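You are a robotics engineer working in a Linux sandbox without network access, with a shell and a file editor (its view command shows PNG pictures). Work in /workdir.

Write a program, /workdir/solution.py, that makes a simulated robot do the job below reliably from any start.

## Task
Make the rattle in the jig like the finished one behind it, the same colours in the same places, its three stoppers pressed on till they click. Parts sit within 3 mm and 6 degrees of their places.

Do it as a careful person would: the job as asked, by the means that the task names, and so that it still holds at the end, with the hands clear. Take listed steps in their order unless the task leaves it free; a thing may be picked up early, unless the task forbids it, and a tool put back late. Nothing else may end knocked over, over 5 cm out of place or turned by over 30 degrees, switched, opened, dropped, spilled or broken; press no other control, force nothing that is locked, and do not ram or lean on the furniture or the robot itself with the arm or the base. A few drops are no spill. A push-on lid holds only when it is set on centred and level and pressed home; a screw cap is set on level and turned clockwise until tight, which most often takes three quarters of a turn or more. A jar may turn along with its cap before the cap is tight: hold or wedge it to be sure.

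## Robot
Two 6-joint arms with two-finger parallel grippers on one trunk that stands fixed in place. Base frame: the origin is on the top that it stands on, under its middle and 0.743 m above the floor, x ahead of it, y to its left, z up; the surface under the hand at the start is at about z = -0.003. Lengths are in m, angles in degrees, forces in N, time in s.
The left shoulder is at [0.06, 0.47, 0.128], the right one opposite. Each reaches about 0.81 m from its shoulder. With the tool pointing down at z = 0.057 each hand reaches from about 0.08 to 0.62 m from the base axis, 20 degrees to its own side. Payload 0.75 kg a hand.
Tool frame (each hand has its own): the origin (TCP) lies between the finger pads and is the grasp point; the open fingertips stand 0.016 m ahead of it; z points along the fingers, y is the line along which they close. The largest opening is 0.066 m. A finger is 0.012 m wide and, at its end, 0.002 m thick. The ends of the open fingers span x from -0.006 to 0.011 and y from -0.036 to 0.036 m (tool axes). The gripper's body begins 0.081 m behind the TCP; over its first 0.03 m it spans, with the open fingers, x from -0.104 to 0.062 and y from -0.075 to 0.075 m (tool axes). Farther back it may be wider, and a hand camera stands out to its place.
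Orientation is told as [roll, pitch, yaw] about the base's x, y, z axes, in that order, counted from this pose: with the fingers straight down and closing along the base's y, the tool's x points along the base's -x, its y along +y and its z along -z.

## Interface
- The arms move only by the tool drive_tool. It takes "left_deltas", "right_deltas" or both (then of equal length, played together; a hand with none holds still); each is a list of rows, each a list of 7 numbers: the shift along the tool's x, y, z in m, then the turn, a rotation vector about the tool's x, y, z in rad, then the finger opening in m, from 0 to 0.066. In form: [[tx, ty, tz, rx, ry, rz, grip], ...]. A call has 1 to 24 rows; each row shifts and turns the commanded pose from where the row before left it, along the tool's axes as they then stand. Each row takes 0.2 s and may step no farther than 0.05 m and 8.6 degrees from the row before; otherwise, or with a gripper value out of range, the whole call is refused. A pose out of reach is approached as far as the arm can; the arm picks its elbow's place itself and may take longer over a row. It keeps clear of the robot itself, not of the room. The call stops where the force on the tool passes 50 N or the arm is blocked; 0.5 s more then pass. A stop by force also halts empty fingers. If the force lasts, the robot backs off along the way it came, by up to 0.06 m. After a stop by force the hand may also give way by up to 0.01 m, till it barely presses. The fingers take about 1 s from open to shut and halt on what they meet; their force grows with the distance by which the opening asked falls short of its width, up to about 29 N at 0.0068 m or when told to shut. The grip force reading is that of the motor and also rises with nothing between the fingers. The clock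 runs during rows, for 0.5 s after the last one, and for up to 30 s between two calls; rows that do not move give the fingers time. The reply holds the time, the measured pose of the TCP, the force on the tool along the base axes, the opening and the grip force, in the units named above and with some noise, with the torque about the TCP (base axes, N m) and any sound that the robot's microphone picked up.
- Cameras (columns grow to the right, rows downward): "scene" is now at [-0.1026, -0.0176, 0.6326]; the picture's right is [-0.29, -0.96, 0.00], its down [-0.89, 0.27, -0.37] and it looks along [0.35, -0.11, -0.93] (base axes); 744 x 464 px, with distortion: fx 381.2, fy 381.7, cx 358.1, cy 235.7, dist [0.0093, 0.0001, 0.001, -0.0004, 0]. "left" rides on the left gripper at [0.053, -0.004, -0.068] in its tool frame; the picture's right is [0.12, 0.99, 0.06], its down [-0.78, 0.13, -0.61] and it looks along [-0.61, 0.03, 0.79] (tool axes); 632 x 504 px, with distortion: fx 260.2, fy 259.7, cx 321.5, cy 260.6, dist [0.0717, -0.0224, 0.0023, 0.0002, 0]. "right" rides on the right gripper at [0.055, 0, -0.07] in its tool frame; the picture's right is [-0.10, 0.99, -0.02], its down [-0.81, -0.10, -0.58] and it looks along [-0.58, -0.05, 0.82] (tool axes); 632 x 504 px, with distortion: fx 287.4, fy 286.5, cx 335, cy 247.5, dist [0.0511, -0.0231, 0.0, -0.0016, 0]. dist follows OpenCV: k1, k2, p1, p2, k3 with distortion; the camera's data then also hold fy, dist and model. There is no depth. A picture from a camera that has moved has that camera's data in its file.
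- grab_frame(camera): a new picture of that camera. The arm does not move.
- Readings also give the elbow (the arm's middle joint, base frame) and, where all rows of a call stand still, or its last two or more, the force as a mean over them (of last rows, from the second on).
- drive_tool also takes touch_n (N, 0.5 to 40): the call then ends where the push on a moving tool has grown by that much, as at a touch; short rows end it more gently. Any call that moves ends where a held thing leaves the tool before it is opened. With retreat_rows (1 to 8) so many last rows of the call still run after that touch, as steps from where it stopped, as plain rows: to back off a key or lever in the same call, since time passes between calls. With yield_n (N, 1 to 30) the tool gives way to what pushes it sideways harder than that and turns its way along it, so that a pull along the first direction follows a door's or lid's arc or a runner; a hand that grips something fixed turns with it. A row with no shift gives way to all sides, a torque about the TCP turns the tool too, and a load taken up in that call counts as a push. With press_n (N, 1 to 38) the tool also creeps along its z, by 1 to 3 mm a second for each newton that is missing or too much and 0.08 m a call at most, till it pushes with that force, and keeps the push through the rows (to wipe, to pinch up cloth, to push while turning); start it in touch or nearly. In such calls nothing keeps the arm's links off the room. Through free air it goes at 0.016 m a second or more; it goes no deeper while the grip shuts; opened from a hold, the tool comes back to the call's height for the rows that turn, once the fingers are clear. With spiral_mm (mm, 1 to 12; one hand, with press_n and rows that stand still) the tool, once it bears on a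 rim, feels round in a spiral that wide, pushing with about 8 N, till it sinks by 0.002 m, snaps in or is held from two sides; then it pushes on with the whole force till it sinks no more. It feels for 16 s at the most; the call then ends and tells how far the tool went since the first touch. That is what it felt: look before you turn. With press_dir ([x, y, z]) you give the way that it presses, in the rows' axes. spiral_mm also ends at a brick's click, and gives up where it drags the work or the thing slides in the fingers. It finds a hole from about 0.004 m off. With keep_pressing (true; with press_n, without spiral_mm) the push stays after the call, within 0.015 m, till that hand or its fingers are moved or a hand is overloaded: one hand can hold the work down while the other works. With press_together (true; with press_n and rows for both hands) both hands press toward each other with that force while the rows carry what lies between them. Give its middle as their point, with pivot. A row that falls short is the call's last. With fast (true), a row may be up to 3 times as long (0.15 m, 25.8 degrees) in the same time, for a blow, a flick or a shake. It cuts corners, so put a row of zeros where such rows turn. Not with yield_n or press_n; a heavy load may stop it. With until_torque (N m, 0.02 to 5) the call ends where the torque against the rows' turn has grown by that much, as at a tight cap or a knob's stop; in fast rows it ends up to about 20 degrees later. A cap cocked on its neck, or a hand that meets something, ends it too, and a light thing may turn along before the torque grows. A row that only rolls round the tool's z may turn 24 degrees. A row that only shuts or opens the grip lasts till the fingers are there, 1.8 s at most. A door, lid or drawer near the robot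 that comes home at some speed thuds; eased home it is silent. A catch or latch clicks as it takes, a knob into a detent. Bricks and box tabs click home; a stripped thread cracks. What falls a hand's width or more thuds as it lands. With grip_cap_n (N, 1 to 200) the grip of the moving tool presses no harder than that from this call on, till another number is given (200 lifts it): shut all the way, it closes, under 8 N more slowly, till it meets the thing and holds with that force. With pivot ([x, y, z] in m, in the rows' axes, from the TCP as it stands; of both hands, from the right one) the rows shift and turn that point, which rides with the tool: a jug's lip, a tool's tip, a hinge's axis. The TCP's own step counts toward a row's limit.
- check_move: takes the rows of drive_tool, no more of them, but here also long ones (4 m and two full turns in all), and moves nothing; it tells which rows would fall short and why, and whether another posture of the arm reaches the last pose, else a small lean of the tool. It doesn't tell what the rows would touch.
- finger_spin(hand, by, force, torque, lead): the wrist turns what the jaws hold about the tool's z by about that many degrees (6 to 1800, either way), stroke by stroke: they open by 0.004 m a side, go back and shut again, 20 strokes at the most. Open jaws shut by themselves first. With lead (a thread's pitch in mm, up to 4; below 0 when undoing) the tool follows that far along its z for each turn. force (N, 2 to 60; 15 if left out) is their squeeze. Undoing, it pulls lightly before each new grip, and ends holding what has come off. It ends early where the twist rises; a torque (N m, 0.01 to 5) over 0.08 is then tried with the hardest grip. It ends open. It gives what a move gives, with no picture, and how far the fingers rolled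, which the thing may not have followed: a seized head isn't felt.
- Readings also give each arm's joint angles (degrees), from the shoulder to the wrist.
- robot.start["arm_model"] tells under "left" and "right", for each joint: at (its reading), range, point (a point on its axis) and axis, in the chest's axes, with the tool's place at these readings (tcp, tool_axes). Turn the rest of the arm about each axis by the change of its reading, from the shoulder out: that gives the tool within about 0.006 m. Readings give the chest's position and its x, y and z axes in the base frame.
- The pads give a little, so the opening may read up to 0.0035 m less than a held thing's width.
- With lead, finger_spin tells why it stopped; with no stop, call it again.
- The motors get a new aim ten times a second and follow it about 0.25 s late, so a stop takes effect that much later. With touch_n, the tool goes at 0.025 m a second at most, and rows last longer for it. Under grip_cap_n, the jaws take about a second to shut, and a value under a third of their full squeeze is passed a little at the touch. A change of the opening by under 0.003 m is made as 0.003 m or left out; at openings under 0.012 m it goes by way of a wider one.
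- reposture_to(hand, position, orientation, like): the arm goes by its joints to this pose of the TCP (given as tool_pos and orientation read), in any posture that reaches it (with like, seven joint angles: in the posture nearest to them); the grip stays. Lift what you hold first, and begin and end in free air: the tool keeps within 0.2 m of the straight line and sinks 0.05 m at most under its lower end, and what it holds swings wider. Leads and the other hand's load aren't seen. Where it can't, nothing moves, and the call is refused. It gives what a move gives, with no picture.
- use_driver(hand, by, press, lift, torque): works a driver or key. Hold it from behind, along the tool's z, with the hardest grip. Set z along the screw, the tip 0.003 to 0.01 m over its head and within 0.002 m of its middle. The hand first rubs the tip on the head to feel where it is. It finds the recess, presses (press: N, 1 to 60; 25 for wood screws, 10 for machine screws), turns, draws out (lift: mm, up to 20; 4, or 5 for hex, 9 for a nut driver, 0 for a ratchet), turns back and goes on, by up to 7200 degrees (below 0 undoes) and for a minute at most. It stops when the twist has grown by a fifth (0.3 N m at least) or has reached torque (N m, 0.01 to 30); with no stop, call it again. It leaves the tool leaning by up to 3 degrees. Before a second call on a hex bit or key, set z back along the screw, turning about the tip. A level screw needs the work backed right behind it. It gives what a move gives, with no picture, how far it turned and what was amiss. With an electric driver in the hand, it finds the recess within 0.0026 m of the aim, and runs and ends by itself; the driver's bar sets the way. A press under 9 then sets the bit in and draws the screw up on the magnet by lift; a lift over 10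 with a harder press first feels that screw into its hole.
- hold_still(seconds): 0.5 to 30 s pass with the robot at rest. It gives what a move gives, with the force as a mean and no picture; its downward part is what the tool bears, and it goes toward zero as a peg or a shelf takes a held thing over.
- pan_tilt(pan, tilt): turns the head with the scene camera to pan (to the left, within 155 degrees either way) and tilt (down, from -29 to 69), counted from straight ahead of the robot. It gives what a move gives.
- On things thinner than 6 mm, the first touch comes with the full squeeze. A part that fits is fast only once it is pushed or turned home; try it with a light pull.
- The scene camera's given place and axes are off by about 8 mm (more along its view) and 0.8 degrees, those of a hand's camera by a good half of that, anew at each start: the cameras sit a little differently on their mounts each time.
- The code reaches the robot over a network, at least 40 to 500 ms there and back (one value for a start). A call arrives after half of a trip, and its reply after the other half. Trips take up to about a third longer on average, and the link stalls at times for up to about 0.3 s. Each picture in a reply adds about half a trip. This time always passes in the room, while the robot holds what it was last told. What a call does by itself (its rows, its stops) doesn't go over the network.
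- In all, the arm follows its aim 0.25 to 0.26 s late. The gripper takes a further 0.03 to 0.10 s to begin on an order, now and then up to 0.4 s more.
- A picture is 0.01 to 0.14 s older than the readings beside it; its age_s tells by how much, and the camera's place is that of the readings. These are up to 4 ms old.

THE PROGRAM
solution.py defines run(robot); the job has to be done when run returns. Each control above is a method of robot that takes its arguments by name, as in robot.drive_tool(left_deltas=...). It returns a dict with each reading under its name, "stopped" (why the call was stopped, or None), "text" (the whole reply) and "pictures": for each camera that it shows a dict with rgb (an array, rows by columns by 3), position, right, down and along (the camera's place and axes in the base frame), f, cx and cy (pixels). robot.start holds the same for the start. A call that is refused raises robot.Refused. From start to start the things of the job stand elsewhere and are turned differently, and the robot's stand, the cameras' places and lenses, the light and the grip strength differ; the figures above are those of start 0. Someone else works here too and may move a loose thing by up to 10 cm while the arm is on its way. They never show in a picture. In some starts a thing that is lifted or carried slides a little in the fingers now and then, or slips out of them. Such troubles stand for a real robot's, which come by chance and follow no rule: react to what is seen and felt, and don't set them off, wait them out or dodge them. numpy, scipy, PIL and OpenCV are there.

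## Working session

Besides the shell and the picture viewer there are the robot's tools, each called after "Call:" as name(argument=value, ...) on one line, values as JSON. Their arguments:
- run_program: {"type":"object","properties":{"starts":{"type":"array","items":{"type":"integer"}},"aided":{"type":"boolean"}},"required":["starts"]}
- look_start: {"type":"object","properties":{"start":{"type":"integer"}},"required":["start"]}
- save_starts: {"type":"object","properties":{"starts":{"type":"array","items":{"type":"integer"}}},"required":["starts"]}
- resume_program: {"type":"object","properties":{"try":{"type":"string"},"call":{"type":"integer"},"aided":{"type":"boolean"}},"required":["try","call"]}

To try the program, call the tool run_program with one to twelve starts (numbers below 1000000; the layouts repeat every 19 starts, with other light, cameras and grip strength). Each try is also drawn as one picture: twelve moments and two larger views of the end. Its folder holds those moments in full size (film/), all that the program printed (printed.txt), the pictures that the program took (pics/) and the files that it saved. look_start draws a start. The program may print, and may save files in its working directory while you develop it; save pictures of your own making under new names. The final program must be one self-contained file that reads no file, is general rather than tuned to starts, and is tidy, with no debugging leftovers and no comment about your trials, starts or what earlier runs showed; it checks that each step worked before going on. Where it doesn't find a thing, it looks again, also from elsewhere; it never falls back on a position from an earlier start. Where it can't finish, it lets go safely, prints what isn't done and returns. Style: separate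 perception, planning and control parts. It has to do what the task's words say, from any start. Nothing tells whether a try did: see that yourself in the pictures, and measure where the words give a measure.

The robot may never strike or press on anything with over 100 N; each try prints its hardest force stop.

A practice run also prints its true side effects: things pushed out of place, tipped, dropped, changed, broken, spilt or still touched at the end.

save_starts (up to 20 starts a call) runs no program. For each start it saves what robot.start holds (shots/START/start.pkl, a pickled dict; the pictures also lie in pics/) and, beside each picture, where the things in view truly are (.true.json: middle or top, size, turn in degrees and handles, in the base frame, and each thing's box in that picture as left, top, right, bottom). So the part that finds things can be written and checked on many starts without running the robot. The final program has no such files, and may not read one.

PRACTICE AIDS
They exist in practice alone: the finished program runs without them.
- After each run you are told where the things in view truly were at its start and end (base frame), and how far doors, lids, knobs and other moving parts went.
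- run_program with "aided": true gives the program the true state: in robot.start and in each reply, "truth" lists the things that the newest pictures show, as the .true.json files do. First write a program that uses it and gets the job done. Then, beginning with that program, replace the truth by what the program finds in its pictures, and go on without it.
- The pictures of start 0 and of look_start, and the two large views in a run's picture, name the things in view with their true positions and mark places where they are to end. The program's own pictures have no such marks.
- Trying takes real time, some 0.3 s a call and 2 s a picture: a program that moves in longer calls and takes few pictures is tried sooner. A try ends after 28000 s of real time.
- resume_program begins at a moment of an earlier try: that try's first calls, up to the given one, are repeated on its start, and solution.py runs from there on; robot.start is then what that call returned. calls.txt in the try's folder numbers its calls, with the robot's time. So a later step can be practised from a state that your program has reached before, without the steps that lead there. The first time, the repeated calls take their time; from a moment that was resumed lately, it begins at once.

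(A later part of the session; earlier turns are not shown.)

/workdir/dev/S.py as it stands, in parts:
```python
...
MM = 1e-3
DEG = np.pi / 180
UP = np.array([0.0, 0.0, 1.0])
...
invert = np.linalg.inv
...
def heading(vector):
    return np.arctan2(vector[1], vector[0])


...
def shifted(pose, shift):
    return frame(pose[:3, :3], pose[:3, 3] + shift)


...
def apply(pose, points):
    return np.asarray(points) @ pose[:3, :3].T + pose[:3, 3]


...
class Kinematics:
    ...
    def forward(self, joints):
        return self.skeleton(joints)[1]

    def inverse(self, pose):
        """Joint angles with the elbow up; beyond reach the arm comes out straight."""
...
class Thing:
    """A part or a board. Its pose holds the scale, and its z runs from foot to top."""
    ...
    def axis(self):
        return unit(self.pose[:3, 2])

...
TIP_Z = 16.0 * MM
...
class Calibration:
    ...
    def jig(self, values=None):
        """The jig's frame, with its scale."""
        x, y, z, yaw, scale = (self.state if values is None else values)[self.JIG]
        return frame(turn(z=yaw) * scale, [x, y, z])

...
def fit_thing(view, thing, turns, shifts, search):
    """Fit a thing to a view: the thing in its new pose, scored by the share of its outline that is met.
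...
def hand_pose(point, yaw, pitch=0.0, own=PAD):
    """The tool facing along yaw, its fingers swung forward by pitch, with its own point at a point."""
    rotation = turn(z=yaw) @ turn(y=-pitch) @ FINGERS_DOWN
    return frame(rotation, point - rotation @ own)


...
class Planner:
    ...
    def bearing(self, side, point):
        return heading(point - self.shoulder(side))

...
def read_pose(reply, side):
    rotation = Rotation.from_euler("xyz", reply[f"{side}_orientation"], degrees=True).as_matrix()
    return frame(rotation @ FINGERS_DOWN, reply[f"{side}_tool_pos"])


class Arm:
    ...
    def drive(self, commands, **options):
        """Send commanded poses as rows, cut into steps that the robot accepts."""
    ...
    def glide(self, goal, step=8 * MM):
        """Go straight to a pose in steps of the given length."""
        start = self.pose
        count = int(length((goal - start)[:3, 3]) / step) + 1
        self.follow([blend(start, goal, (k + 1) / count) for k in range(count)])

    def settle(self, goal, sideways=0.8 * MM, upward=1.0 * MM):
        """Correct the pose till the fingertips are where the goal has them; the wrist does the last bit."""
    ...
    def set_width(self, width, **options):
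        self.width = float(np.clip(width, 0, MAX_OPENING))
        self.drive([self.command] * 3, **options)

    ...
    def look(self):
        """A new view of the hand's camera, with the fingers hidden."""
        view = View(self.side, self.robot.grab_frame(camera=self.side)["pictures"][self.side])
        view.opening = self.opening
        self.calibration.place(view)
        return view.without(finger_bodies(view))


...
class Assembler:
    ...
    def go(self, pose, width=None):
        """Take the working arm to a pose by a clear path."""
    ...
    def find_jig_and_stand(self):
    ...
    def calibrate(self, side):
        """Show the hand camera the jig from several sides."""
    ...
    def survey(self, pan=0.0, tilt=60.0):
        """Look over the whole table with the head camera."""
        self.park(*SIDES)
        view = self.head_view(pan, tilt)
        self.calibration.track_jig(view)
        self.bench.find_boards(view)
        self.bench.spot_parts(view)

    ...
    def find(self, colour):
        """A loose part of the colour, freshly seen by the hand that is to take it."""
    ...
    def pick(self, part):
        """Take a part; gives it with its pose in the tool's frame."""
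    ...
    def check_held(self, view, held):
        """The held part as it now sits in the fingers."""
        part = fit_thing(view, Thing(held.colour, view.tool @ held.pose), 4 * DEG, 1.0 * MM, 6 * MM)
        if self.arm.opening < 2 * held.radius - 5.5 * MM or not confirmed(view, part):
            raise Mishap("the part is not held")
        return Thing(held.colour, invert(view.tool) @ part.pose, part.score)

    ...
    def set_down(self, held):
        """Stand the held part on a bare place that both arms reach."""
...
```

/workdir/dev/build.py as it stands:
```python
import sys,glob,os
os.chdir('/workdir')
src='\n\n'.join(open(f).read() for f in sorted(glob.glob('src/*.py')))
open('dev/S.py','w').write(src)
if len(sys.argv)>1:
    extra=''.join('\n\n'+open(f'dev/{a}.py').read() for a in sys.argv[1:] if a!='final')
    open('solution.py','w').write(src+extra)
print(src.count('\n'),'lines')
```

View /workdir/dev/v.png

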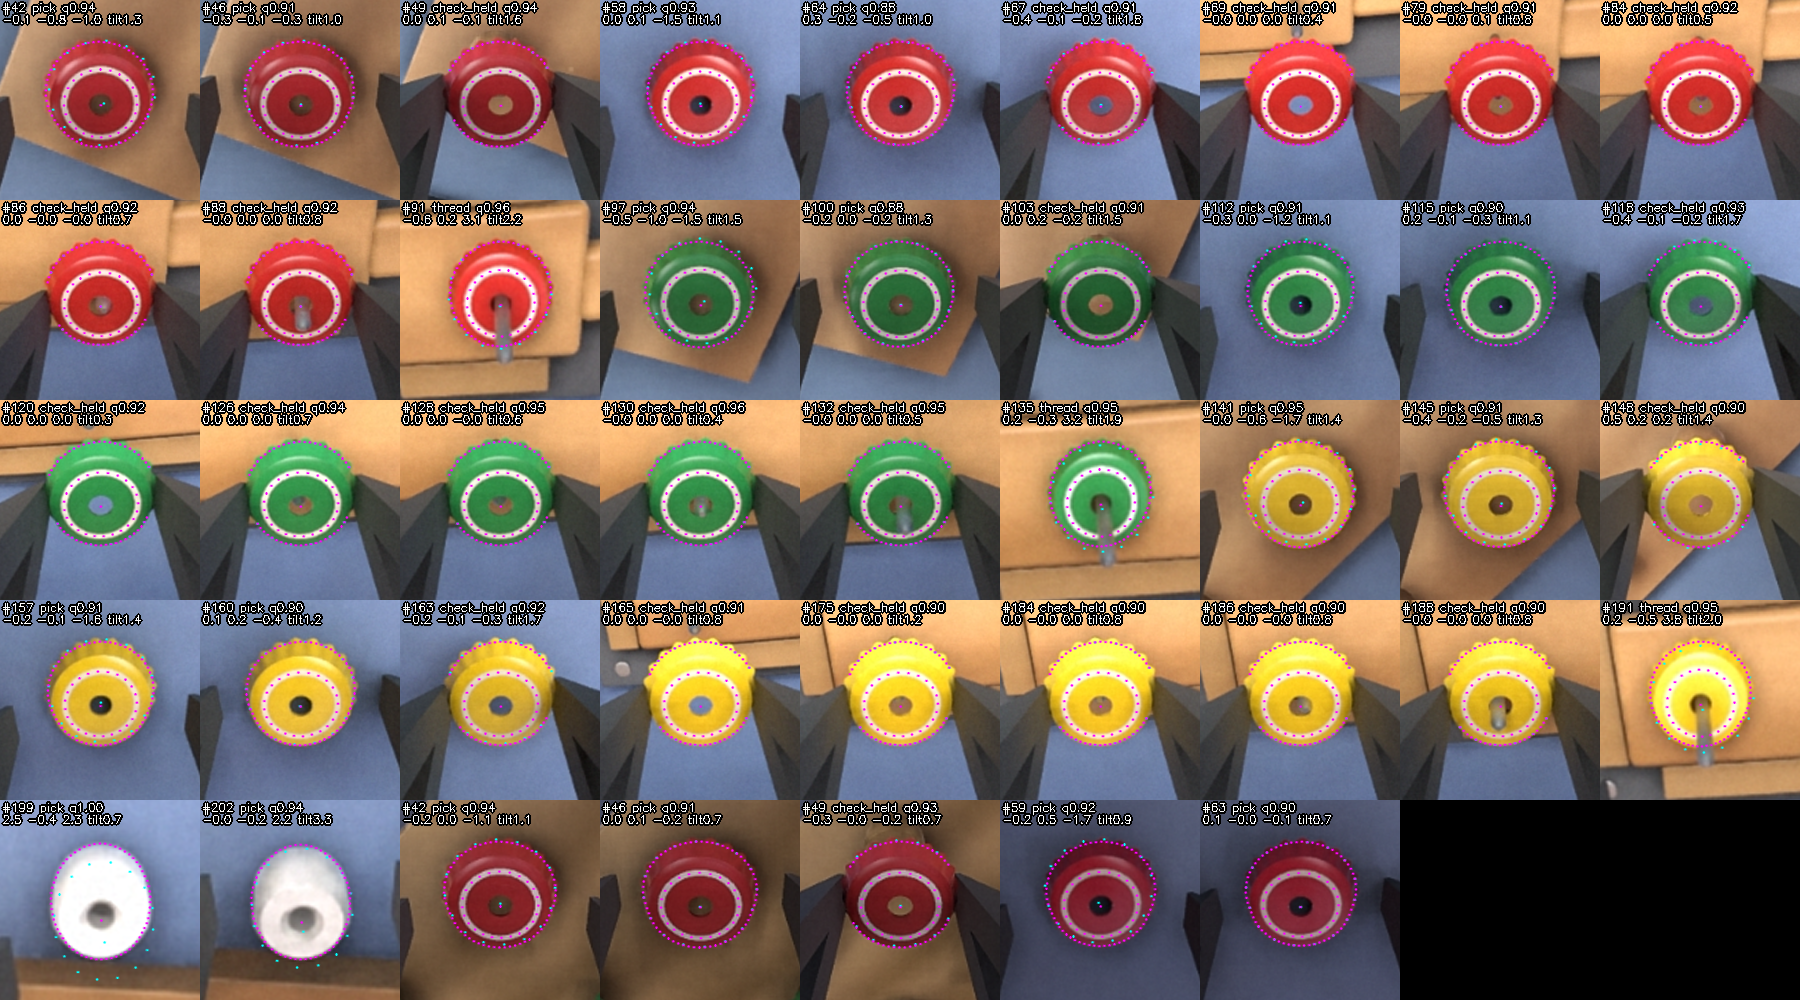

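```bash
cd /workdir; cat > dev/exp1.py <<'E'
def _assemble(self):
    self.find_jig_and_stand()
    for side in ('right', 'left'): self.calibrate(side)
    self.survey()
    self.set_down(self.pick(self.find('red')))
    cal = self.calibration; out = []
    for k, (force, down) in enumerate([(6, 3), (12, 3), (200, 3), (200, 8), (12, 8), (200, 0), (12, 0), (200, 3)]):
        part = self.find('red'); arm = self.arm
        pose = hand_pose(part.centre, self.planner.bearing(arm.side, part.centre) + (k % 3 - 1) * 6 * DEG, 0, np.array([2.7 * MM, 0, TIP_Z - part.half]))
        self.go(shifted(pose, UP * .012), 2 * part.radius + .01); arm.settle(shifted(pose, UP * .006), 1.2 * MM, 1.5 * MM)
        near = fit_thing(arm.look(), part, np.radians([1.5, 1.5, 10]), [4 * MM, 4 * MM, 3 * MM], 8 * MM)
        pose = shifted(pose, near.centre - part.centre)
        arm.glide(shifted(pose, -UP * down * MM), 3 * MM); a = apply(invert(arm.pose), near.centre) * 1e3; F = arm.reply[arm.side + '_ft_force'][2]; tilt = arm.pose[2, :2] * 57.3
        arm.set_width(0, grip_cap_n=force); w = arm.opening
        held = Thing('red', invert(arm.pose) @ near.pose); held.pose[1, 3] = 0
        try:
            arm.glide(shifted(arm.pose, UP * 0.014), 4 * MM)
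            held = self.check_held(arm.look(), held); h1 = held.centre * 1e3; w1 = arm.opening
            arm.drive([arm.command] * 24); arm.drive([arm.command] * 24)
            held = self.check_held(arm.look(), held)
            out.append(f'{force} {down} at{a} F{F} t{tilt} w {w*1e3:.1f} {w1*1e3:.1f} {arm.opening*1e3:.1f} {h1} {held.centre*1e3} ax{held.axis[:2]*57.3}')
            arm.glide(shifted(pose, UP * 2 * MM))
        except Mishap as e:
            out.append(f'{force} {down} at{a} F{F} t{tilt} w {w*1e3:.1f} LOST')
        arm.set_width(0.05, grip_cap_n=200); arm.glide(shifted(arm.pose, UP * 0.03))
    open('out.txt', 'w').write(f's {cal.scale:.3f}\n' + '\n'.join(out) + '\n')
    # staircase
    p = apply(cal.jig(), [0.044, 0, 0.13]); self.go(hand_pose(p, heading(cal.jig()[:, 1])))
    kin = arm.kinematics; data = []
    def step(dq, rows, tag):
        q = kin.inverse(arm.command)
        arm.drive([kin.forward(q + np.radians(dq) * (i + 1) / rows) for i in range(rows)])
        data.append((tag, kin.inverse(arm.command), arm.joints, read_pose(arm.reply, arm.side), arm.command))
    for tag, d in (('wrist', [0, 0, 0, .1, .1, 0]), ('ws', [.07, .35, 0, 0, 0, 0]), ('elbow', [0, 0, .15, 0, 0, 0])):
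        d = np.array(d); step(d * 8, 4, tag)
        for s in [-1] * 9 + [1] * 9: step(d * s, 1, tag)
        for s, r in ((-6, 1), (6, 1), (-6, 5), (6, 5), (-4, 1), (4, 1), (-8, 1), (8, 1), (-8, 4)): step(d * s, r, tag)
    pickle.dump(data, open('stairs.pkl', 'wb'))
Assembler.assemble = _assemble
E
python3 dev/build.py dbg exp1
```

```text
1454 lines
```

Call:
run_program(starts=[14,7,2,13], aided=true)

```text
start 14: the program ran to its end; ended at 81 s after 41 calls; force stops 0; side effects: rattle tops is still touched; rattle is still touched; picture: runs/010_start14/film.png
truly, at the start (base frame, m): red bottle top middle [0.344, 0.183, 0.023], turned 79.0 degrees; white bead middle [0.297, -0.365, 0.018], turned -53.0 degrees; yellow bottle top middle [0.345, 0.31, 0.023], turned 98.0 degrees; green bottle top middle [0.276, 0.185, 0.023], turned 76.0 degrees; black bead middle [0.354, -0.471, 0.006], turned 63.0 degrees; red bottle top middle [0.278, 0.249, 0.023], turned -86.0 degrees; yellow bottle top middle [0.278, 0.313, 0.023], turned -101.0 degrees; blue bead middle [0.402, -0.347, 0.006], turned 8.0 degrees; green bottle top middle [0.342, 0.248, 0.023], turned -68.0 degrees; stopper middle [0.259, -0.255, 0.006], turned -21.0 degrees; stopper middle [0.265, -0.336, 0.018], turned 34.0 degrees; stopper middle [0.293, -0.434, 0.018], turned -53.0 degrees; finished rattle middle [0.516, -0.059, 0.107], turned -86.0 degrees; bottle top board middle [0.31, 0.248, 0.011], turned -91.0 degrees; rattle stick middle [0.286, -0.074, 0.036], turned -86.0 degrees; bead board middle [0.247, -0.366, 0.007], turned -76.0 degrees
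truly, at the end (base frame, m): red bottle top middle [0.346, 0.185, 0.023], turned 78.0 degrees; white bead middle [0.297, -0.365, 0.018], turned -53.0 degrees; yellow bottle top middle [0.35, 0.314, 0.023], turned 97.0 degrees; green bottle top middle [0.278, 0.188, 0.023], turned 75.0 degrees; black bead middle [0.354, -0.471, 0.006], turned 63.0 degrees; red bottle top middle [0.279, 0.25, 0.029], turned -77.0 degrees; yellow bottle top middle [0.282, 0.316, 0.023], turned -101.0 degrees; blue bead middle [0.402, -0.347, 0.006], turned 8.0 degrees; green bottle top middle [0.347, 0.251, 0.023], turned -67.0 degrees; stopper middle [0.259, -0.255, 0.006], turned -21.0 degrees; stopper middle [0.265, -0.336, 0.018], turned 34.0 degrees; stopper middle [0.293, -0.434, 0.018], turned -53.0 degrees; bottle top board middle [0.313, 0.25, 0.011], turned -92.0 degrees; bead board middle [0.247, -0.366, 0.007], turned -76.0 degrees; rattle stick middle [0.286, -0.074, 0.036], turned -86.0 degrees; finished rattle middle [0.516, -0.059, 0.107], turned -86.0 degrees
#41 pick Mishap('the left arm was stopped: stopped in row 3 (left hand): the held thing left the tool; the commanded pose is now the measured one')
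^^^^^^^^^^^^^^^^^^^^^^^^^^^^^^^
  File "solution.py", line 1144, in drive
    raise Mishap(f"the {self.side} arm was stopped: {self.reply['stopped']}")
<run_path>.Mishap: the left arm was stopped: stopped in row 3 (left hand): the held thing left the tool; the commanded pose is now the measured one

calls 41 cpu 6 filled [0, 0, 0]

start 7: the program ran to its end; ended at 432 s after 263 calls; force stops 0; side effects: none; picture: runs/010_start7/film.png
truly, at the start (base frame, m): red bottle top middle [0.112, 0.239, 0.024], turned -113.0 degrees; white bead middle [0.35, -0.125, 0.006], turned -59.0 degrees; yellow bottle top middle [0.156, 0.364, 0.024], turned -113.0 degrees; green bottle top middle [0.135, 0.301, 0.024], turned 58.0 degrees; black bead middle [0.217, -0.254, 0.006], turned 167.0 degrees; red bottle top middle [0.221, 0.341, 0.024], turned 66.0 degrees; yellow bottle top middle [0.199, 0.276, 0.024], turned 85.0 degrees; blue bead middle [0.393, -0.095, 0.006], turned -44.0 degrees; green bottle top middle [0.178, 0.215, 0.024], turned 71.0 degrees; stopper middle [0.384, -0.193, 0.019], turned -33.0 degrees; stopper middle [0.446, -0.312, 0.019], turned 91.0 degrees; stopper middle [0.363, -0.436, 0.006], turned 112.0 degrees; bead board middle [0.385, -0.287, 0.007], turned -63.0 degrees; bottle top board middle [0.167, 0.289, 0.011], turned -109.0 degrees
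truly, at the end (base frame, m): red bottle top middle [0.111, 0.239, 0.024], turned -113.0 degrees; white bead middle [0.35, -0.125, 0.006], turned -59.0 degrees; yellow bottle top middle [0.155, 0.365, 0.024], turned -113.0 degrees; green bottle top middle [0.134, 0.301, 0.024], turned 59.0 degrees; black bead middle [0.217, -0.254, 0.006], turned 167.0 degrees; red bottle top middle [0.165, 0.005, 0.001], turned 34.0 degrees; yellow bottle top middle [0.198, 0.276, 0.024], turned 85.0 degrees; blue bead middle [0.393, -0.095, 0.006], turned -44.0 degrees; green bottle top middle [0.178, 0.215, 0.024], turned 71.0 degrees; stopper middle [0.384, -0.193, 0.019], turned -33.0 degrees; stopper middle [0.446, -0.312, 0.019], turned 91.0 degrees; stopper middle [0.363, -0.436, 0.006], turned 112.0 degrees; rattle stick middle [0.276, -0.013, 0.037], turned -85.0 degrees; finished rattle middle [0.505, 0.008, 0.106], turned -85.0 degrees; bead board middle [0.385, -0.287, 0.007], turned -63.0 degrees; bottle top board middle [0.166, 0.289, 0.011], turned -109.0 degrees
#61 check_held Mishap('the part is not held')
calls 263 cpu 13 filled [0, 0, 0]

start 2: the program ran to its end; ended at 447 s after 266 calls; force stops 0; side effects: none; picture: runs/010_start2/film.png
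truly, at the start (base frame, m): red bottle top middle [0.362, 0.239, 0.021], turned -72.0 degrees; white bead middle [0.187, -0.338, 0.017], turned 72.0 degrees; yellow bottle top middle [0.302, 0.231, 0.021], turned -74.0 degrees; green bottle top middle [0.368, 0.178, 0.021], turned 108.0 degrees; black bead middle [0.304, -0.263, 0.005], turned -81.0 degrees; red bottle top middle [0.306, 0.173, 0.021], turned 109.0 degrees; yellow bottle top middle [0.373, 0.119, 0.021], turned -72.0 degrees; blue bead middle [0.435, -0.51, 0.005], turned -96.0 degrees; green bottle top middle [0.314, 0.113, 0.021], turned -90.0 degrees; stopper middle [0.243, -0.368, 0.017], turned -177.0 degrees; stopper middle [0.252, -0.429, 0.017], turned -34.0 degrees; stopper middle [0.261, -0.463, 0.017], turned -52.0 degrees; bottle top board middle [0.337, 0.175, 0.01], turned -84.0 degrees; rattle stick middle [0.325, -0.102, 0.033], turned -93.0 degrees; finished rattle middle [0.555, -0.113, 0.106], turned -93.0 degrees; bead board middle [0.243, -0.413, 0.006], turned -88.0 degrees
truly, at the end (base frame, m): red bottle top middle [0.161, 0.008, 0.001], turned -95.0 degrees; white bead middle [0.187, -0.338, 0.017], turned 72.0 degrees; yellow bottle top middle [0.3, 0.232, 0.021], turned -74.0 degrees; green bottle top middle [0.367, 0.179, 0.021], turned 109.0 degrees; black bead middle [0.304, -0.263, 0.005], turned -81.0 degrees; red bottle top middle [0.305, 0.174, 0.021], turned 110.0 degrees; yellow bottle top middle [0.372, 0.12, 0.021], turned -71.0 degrees; blue bead middle [0.435, -0.51, 0.005], turned -96.0 degrees; green bottle top middle [0.313, 0.114, 0.021], turned -90.0 degrees; stopper middle [0.243, -0.368, 0.017], turned -177.0 degrees; stopper middle [0.252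, -0.429, 0.017], turned -34.0 degrees; stopper middle [0.261, -0.463, 0.017], turned -52.0 degrees; rattle stick middle [0.325, -0.102, 0.033], turned -93.0 degrees; finished rattle middle [0.555, -0.113, 0.106], turned -93.0 degrees; bead board middle [0.243, -0.413, 0.006], turned -88.0 degrees; bottle top board middle [0.336, 0.176, 0.01], turned -84.0 degrees
calls 266 cpu 12 filled [0, 0, 0]

start 13: the program ran to its end; ended at 370 s after 252 calls; force stops 0; side effects: none; picture: runs/010_start13/film.png
truly, at the start (base frame, m): red bottle top middle [0.371, 0.331, 0.022], turned -63.0 degrees; white bead middle [0.285, -0.323, 0.005], turned 42.0 degrees; yellow bottle top middle [0.358, 0.394, 0.022], turned 99.0 degrees; green bottle top middle [0.292, 0.38, 0.022], turned 103.0 degrees; black bead middle [0.178, -0.301, 0.005], turned 133.0 degrees; red bottle top middle [0.307, 0.318, 0.022], turned -64.0 degrees; yellow bottle top middle [0.385, 0.271, 0.022], turned -69.0 degrees; blue bead middle [0.235, -0.129, 0.015], turned 1.0 degrees; green bottle top middle [0.32, 0.253, 0.022], turned 98.0 degrees; stopper middle [0.348, -0.232, 0.017], turned -13.0 degrees; stopper middle [0.362, -0.288, 0.017], turned -85.0 degrees; stopper middle [0.379, -0.33, 0.017], turned 122.0 degrees; bead board middle [0.36, -0.296, 0.006], turned -75.0 degrees; bottle top board middle [0.339, 0.324, 0.01], turned -77.0 degrees; finished rattle middle [0.491, 0.039, 0.105], turned -86.0 degrees; rattle stick middle [0.261, 0.022, 0.034], turned -86.0 degrees
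truly, at the end (base frame, m): red bottle top middle [0.161, 0.008, 0.0], turned -152.0 degrees; white bead middle [0.285, -0.323, 0.005], turned 42.0 degrees; yellow bottle top middle [0.358, 0.394, 0.022], turned 99.0 degrees; green bottle top middle [0.291, 0.38, 0.022], turned 103.0 degrees; black bead middle [0.178, -0.301, 0.005], turned 133.0 degrees; red bottle top middle [0.307, 0.318, 0.022], turned -64.0 degrees; yellow bottle top middle [0.385, 0.271, 0.022], turned -69.0 degrees; blue bead middle [0.235, -0.129, 0.015], turned 1.0 degrees; green bottle top middle [0.32, 0.254, 0.022], turned 98.0 degrees; stopper middle [0.348, -0.232, 0.017], turned -13.0 degrees; stopper middle [0.362, -0.288, 0.017], turned -85.0 degrees; stopper middle [0.379, -0.33, 0.017], turned 122.0 degrees; rattle stick middle [0.261, 0.022, 0.034], turned -86.0 degrees; finished rattle middle [0.491, 0.039, 0.105], turned -86.0 degrees; bottle top board middle [0.339, 0.324, 0.01], turned -77.0 degrees; bead board middle [0.36, -0.296, 0.006], turned -75.0 degrees
#63 check_held Mishap('the part is not held')
#149 check_held Mishap('the part is not held')
calls 252 cpu 15 filled [0, 0, 0]
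```

```bash
cd /workdir && wc -l src/* && cat dev/build.py && cat src/10_geometry.py src/20_things.py
```

```text
  141 src/10_geometry.py
   99 src/20_things.py
  172 src/30_views.py
  237 src/32_jig.py
  125 src/34_parts.py
  130 src/36_bench.py
  172 src/40_planning.py
  101 src/50_control.py
  261 src/60_job.py
 1438 total
import sys,glob,os
os.chdir('/workdir')
src='\n\n'.join(open(f).read() for f in sorted(glob.glob('src/*.py')))
open('dev/S.py','w').write(src)
if len(sys.argv)>1:
    extra=''.join('\n\n'+open(f'dev/{a}.py').read() for a in sys.argv[1:] if a!='final')
    open('solution.py','w').write(src+extra)
print(src.count('\n'),'lines')
"""Assemble the rattle in the jig like the finished one behind it.

The head camera finds the jig and the loose parts. Each hand camera is calibrated against its
own fingers and against the jig, and reads the colours off the finished rattle. The parts are
then threaded layer by layer under the hand camera, and the stoppers are pressed till they click.
A part that one arm cannot both fetch and thread is passed to the other arm over the table.

Lengths are in metres and angles in radians. Poses are 4 x 4 matrices.
"""
import functools
import itertools
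from dataclasses import dataclass, field

import cv2
import numpy as np
from scipy.linalg import block_diag
from scipy.ndimage import uniform_filter1d
from scipy.spatial.transform import Rotation

# ======================================================================================
# Geometry
# ======================================================================================

MM = 1e-3
DEG = np.pi / 180
UP = np.array([0.0, 0.0, 1.0])
SIDES = ("left", "right")
FINGERS_DOWN = np.diag([-1.0, 1.0, -1.0])
invert = np.linalg.inv


def length(vectors):
    return np.linalg.norm(vectors, axis=-1)


def unit(vectors):
    return vectors / (length(vectors)[..., None] + 1e-12)


def wrap(angle):
    return (angle + np.pi) % (2 * np.pi) - np.pi


def heading(vector):
    return np.arctan2(vector[1], vector[0])


def turn(x=0.0, y=0.0, z=0.0):
    """The rotation matrix of a rotation vector."""
    return cv2.Rodrigues(np.array([x, y, z], float))[0]


def turn_vector(rotation):
    return Rotation.from_matrix(rotation).as_rotvec()


def turn_between(a, b):
    """The shortest rotation that takes direction a to direction b."""
    axis = np.cross(a, b)
    return turn(*unit(axis) * np.arctan2(length(axis), a @ b))


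def frame(rotation=np.eye(3), origin=(0.0, 0.0, 0.0)):
    pose = np.eye(4)
    pose[:3, :3], pose[:3, 3] = rotation, origin
    return pose


def twist(values):
    """A pose from three angles and three lengths."""
    return frame(turn(*values[:3]), values[3:6])


def shifted(pose, shift):
    return frame(pose[:3, :3], pose[:3, 3] + shift)


def blend(first, second, share):
    rotation = turn(*share * turn_vector(second[:3, :3] @ first[:3, :3].T)) @ first[:3, :3]
    return frame(rotation, first[:3, 3] + share * (second[:3, 3] - first[:3, 3]))


def apply(pose, points):
    return np.asarray(points) @ pose[:3, :3].T + pose[:3, 3]


def circle(radius, height=0.0, count=36):
    angles = np.arange(count) * 2 * np.pi / count
    return np.stack([radius * np.cos(angles), radius * np.sin(angles), np.full(count, height)], 1)


def corners(box):
    """The eight corners of a box given by its lowest and highest corner."""
    return np.array(list(itertools.product(*np.transpose(box))))


def plane_grid(half_x, half_y, step, height=0.0):
    """Points of a level grid around the origin: x runs along the columns, y along the rows."""
    x, y = (np.arange(-round(half / step), round(half / step) + 1) * step for half in (half_x, half_y))
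    return np.stack(np.broadcast_arrays(x[None], y[:, None], height), -1)


class Kinematics:
    """One arm as waist, shoulder, elbow and a three-joint wrist; all angles zero is straight up."""

    def __init__(self, model, chest):
        points = np.array(model["point"]) + chest
        self.shoulder = points[1]
        self.links = length(np.diff([points[1], points[3], points[5], np.add(model["tcp"], chest)], axis=0))
        self.limits = np.radians(model["range"])[[0, 1, 3, 4, 5, 6]]
        tool = frame(np.transpose(model["tool_axes"]), np.add(model["tcp"], chest))
        self.limits[1:3] += (self.inverse(tool)[1:3] - np.radians(model["at"])[[1, 3]])[:, None]

    def skeleton(self, joints):
        """Shoulder, elbow and wrist, and the tool's pose."""
        upper = turn(z=joints[0]) @ turn(y=joints[1])
        fore = upper @ turn(y=joints[2])
        hand = fore @ turn(z=joints[3]) @ turn(y=joints[4]) @ turn(z=joints[5])
        elbow = self.shoulder + self.links[0] * upper[:, 2]
        wrist = elbow + self.links[1] * fore[:, 2]
        return np.array([self.shoulder, elbow, wrist]), frame(hand, wrist + self.links[2] * hand[:, 2])

    def forward(self, joints):
        return self.skeleton(joints)[1]

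    def inverse(self, pose):
        """Joint angles with the elbow up; beyond reach the arm comes out straight."""
        upper, fore, hand = self.links
        wrist = pose[:3, 3] - hand * pose[:3, 2] - self.shoulder
        elbow = np.arccos(np.clip((wrist @ wrist - upper ** 2 - fore ** 2) / (2 * upper * fore), -1, 1))
        shoulder = (np.arctan2(length(wrist[:2]), wrist[2])
                    - np.arctan2(fore * np.sin(elbow), upper + fore * np.cos(elbow)))
        rest = (turn(z=heading(wrist)) @ turn(y=shoulder + elbow)).T @ pose[:3, :3]
        return np.array([heading(wrist), shoulder, elbow, heading(rest[:, 2]),
                         np.arccos(np.clip(rest[2, 2], -1, 1)), np.arctan2(rest[2, 1], -rest[2, 0])])

    def slack(self, joints):
        """The least angle by which the joints stay off their limits and off awkward postures."""
        low = np.maximum(self.limits[:, 0], np.radians([-170, -90, 20, -110, 8, -180]))
        high = np.minimum(self.limits[:, 1], np.radians([170, 180, 160, 110, 180, 180]))
        return min((joints - low).min(), (high - joints).min())
# ======================================================================================
# The shapes of things
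# ======================================================================================

# The jig's frame: x from the handle to the far pin, y toward the finished rattle, z from the
# table. The jig, the boards and the parts share one scale factor, which is measured.
PIN_X = np.array([-21.0, 44.0, 109.0]) * MM
PIN_RADIUS = 2.0 * MM
PIN_TOP = 63.2 * MM
PADDLE_TOP = 22.0 * MM
PLATE = np.array([[-158, -44.6, 0], [158, 44.6, 10.1]]) * MM
RAILS = np.array([[[-35.4, -35.7, 10.1], [123.5, -22.7, 18.9]], [[-35.4, 22.7, 10.1], [123.5, 35.7, 18.9]],
                  [[135, -21.8, 10.1], [147.4, 21.8, 18.9]], [[-148.2, -21.8, 10.1], [-135, 21.8, 18.9]]]) * MM
STICK = np.array([[[-44.5, -22.7, 10.1], [135, 22.7, 22]], [[-135, -13, 10.1], [-44.5, 13, 22]]]) * MM
PINS = np.array([[[x - PIN_RADIUS, -PIN_RADIUS, PADDLE_TOP], [x + PIN_RADIUS, PIN_RADIUS, PIN_TOP]]
                 for x in PIN_X])
SCREWS = np.array([[x, y, 11.0] for x in (-145.6, 145.6) for y in (-35.0, 35.0)]) * MM
SCREW_RADIUS = 3.7 * MM
BOARD = np.array([[-90, -60, 0], [90, 60, 12]]) * MM
BOARD_PEGS = np.array([[x, y, 12] for x in (-60, 0, 60) for y in (-30, 30)]) * MM


class Shape:
    """A convex body around its origin; ring is the radius of a white ring on its top."""

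    def __init__(self, name, points, ring=None):
        self.name, self.points, self.ring = name, points, ring
        self.radius, self.half = points[:, 0].max(), points[:, 2].max()


def lathed(*rings):
    return np.vstack([circle(radius * MM, height * MM) for radius, height in rings])


CAP = Shape("bottle top", lathed((15.4, -3.25), (13.3, 3.25)), ring=10.0 * MM)
BEAD = Shape("bead", lathed((7.0, -8), (8.1, -4), (8.5, 0), (8.1, 4), (7.0, 8)))
STOPPER = Shape("stopper", lathed((8, -8), (8, 5), (5.3, 8)))
SHAPES = {"red": CAP, "yellow": CAP, "green": CAP, "white": BEAD, "black": BEAD, "blue": BEAD,
          "orange": STOPPER, "wood": Shape("board", corners(BOARD))}
PART_COLOURS = list(SHAPES)[:7]
PIN = lathed((2.0, 22.0), (2.0, 60.7), (0.8, 63.2))
LAYERS = (CAP, BEAD, CAP, STOPPER)
SEATS = np.array([25.25, 36.5, 42.1, 62.8]) * MM  # the heights of the layers' middles

# The finished rattle leans back on its stand; the stand's frame lies on the table under it.
STAND = np.array([[[-172, -46, 0], [172, 66, 92]], [[-162, -28, 0], [162, 72, 156]]]) * MM
BEYOND_STAND = np.array([[-2000, 200, 0], [2000, 2000, 2000]]) * MM  # the hands keep out of it
ON_STAND = frame(turn(x=-20 * DEG), [0, 0, 109 * MM]) @ frame(origin=[0, 0, -40.5 * MM])


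@dataclass(eq=False)
class Thing:
    """A part or a board. Its pose holds the scale, and its z runs from foot to top."""

    colour: str
    pose: np.ndarray
    score: float = 0.0

    @property
    def shape(self):
        return SHAPES[self.colour]

    @property
    def centre(self):
        return self.pose[:3, 3]

    @property
    def axis(self):
        return unit(self.pose[:3, 2])

    @property
    def radius(self):
        return self.shape.radius * length(self.pose[:3, 0])

    @property
    def half(self):
        return self.shape.half * length(self.pose[:3, 0])

    @property
    def points(self):
        return apply(self.pose, self.shape.points)


# A finger in the tool's frame, with y counted outward from its gripping face.
MAX_OPENING = 0.066
TIP_Z = 16.0 * MM
TIP_FRONT = np.array([7.8 * MM, 0.0, TIP_Z])
TIP_BACK = np.array([-2.3 * MM, 0.0, TIP_Z])
TIP_OUTER = TIP_FRONT + [0.0, 1.4 * MM, 0.0]
BACK_EDGE = np.array([-0.159, 0.0, -1.0])
OUTER_EDGE = np.array([0.266, 0.260, -1.0])
BLADE = np.array([TIP_FRONT, TIP_BACK, TIP_OUTER, TIP_BACK + 0.085 * BACK_EDGE,
                  TIP_OUTER + 0.075 * OUTER_EDGE])
KNUCKLE = corners(np.array([[-10, 4, -62], [22, 36, -26]]) * MM)

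# The robot's fixed parts, in the base frame: the arms' plates and housings, and the head's post.
ROBOT = np.array([[[-205, 360, 0], [170, 580, 12]], [[-190, 395, 0], [135, 545, 110]],
                  [[-205, -580, 0], [170, -360, 12]], [[-190, -545, 0], [135, -395, 110]],
                  [[-52, -52, 0], [52, 52, 50]], [[-110, -32, 0], [34, 32, 400]]]) * MM
```

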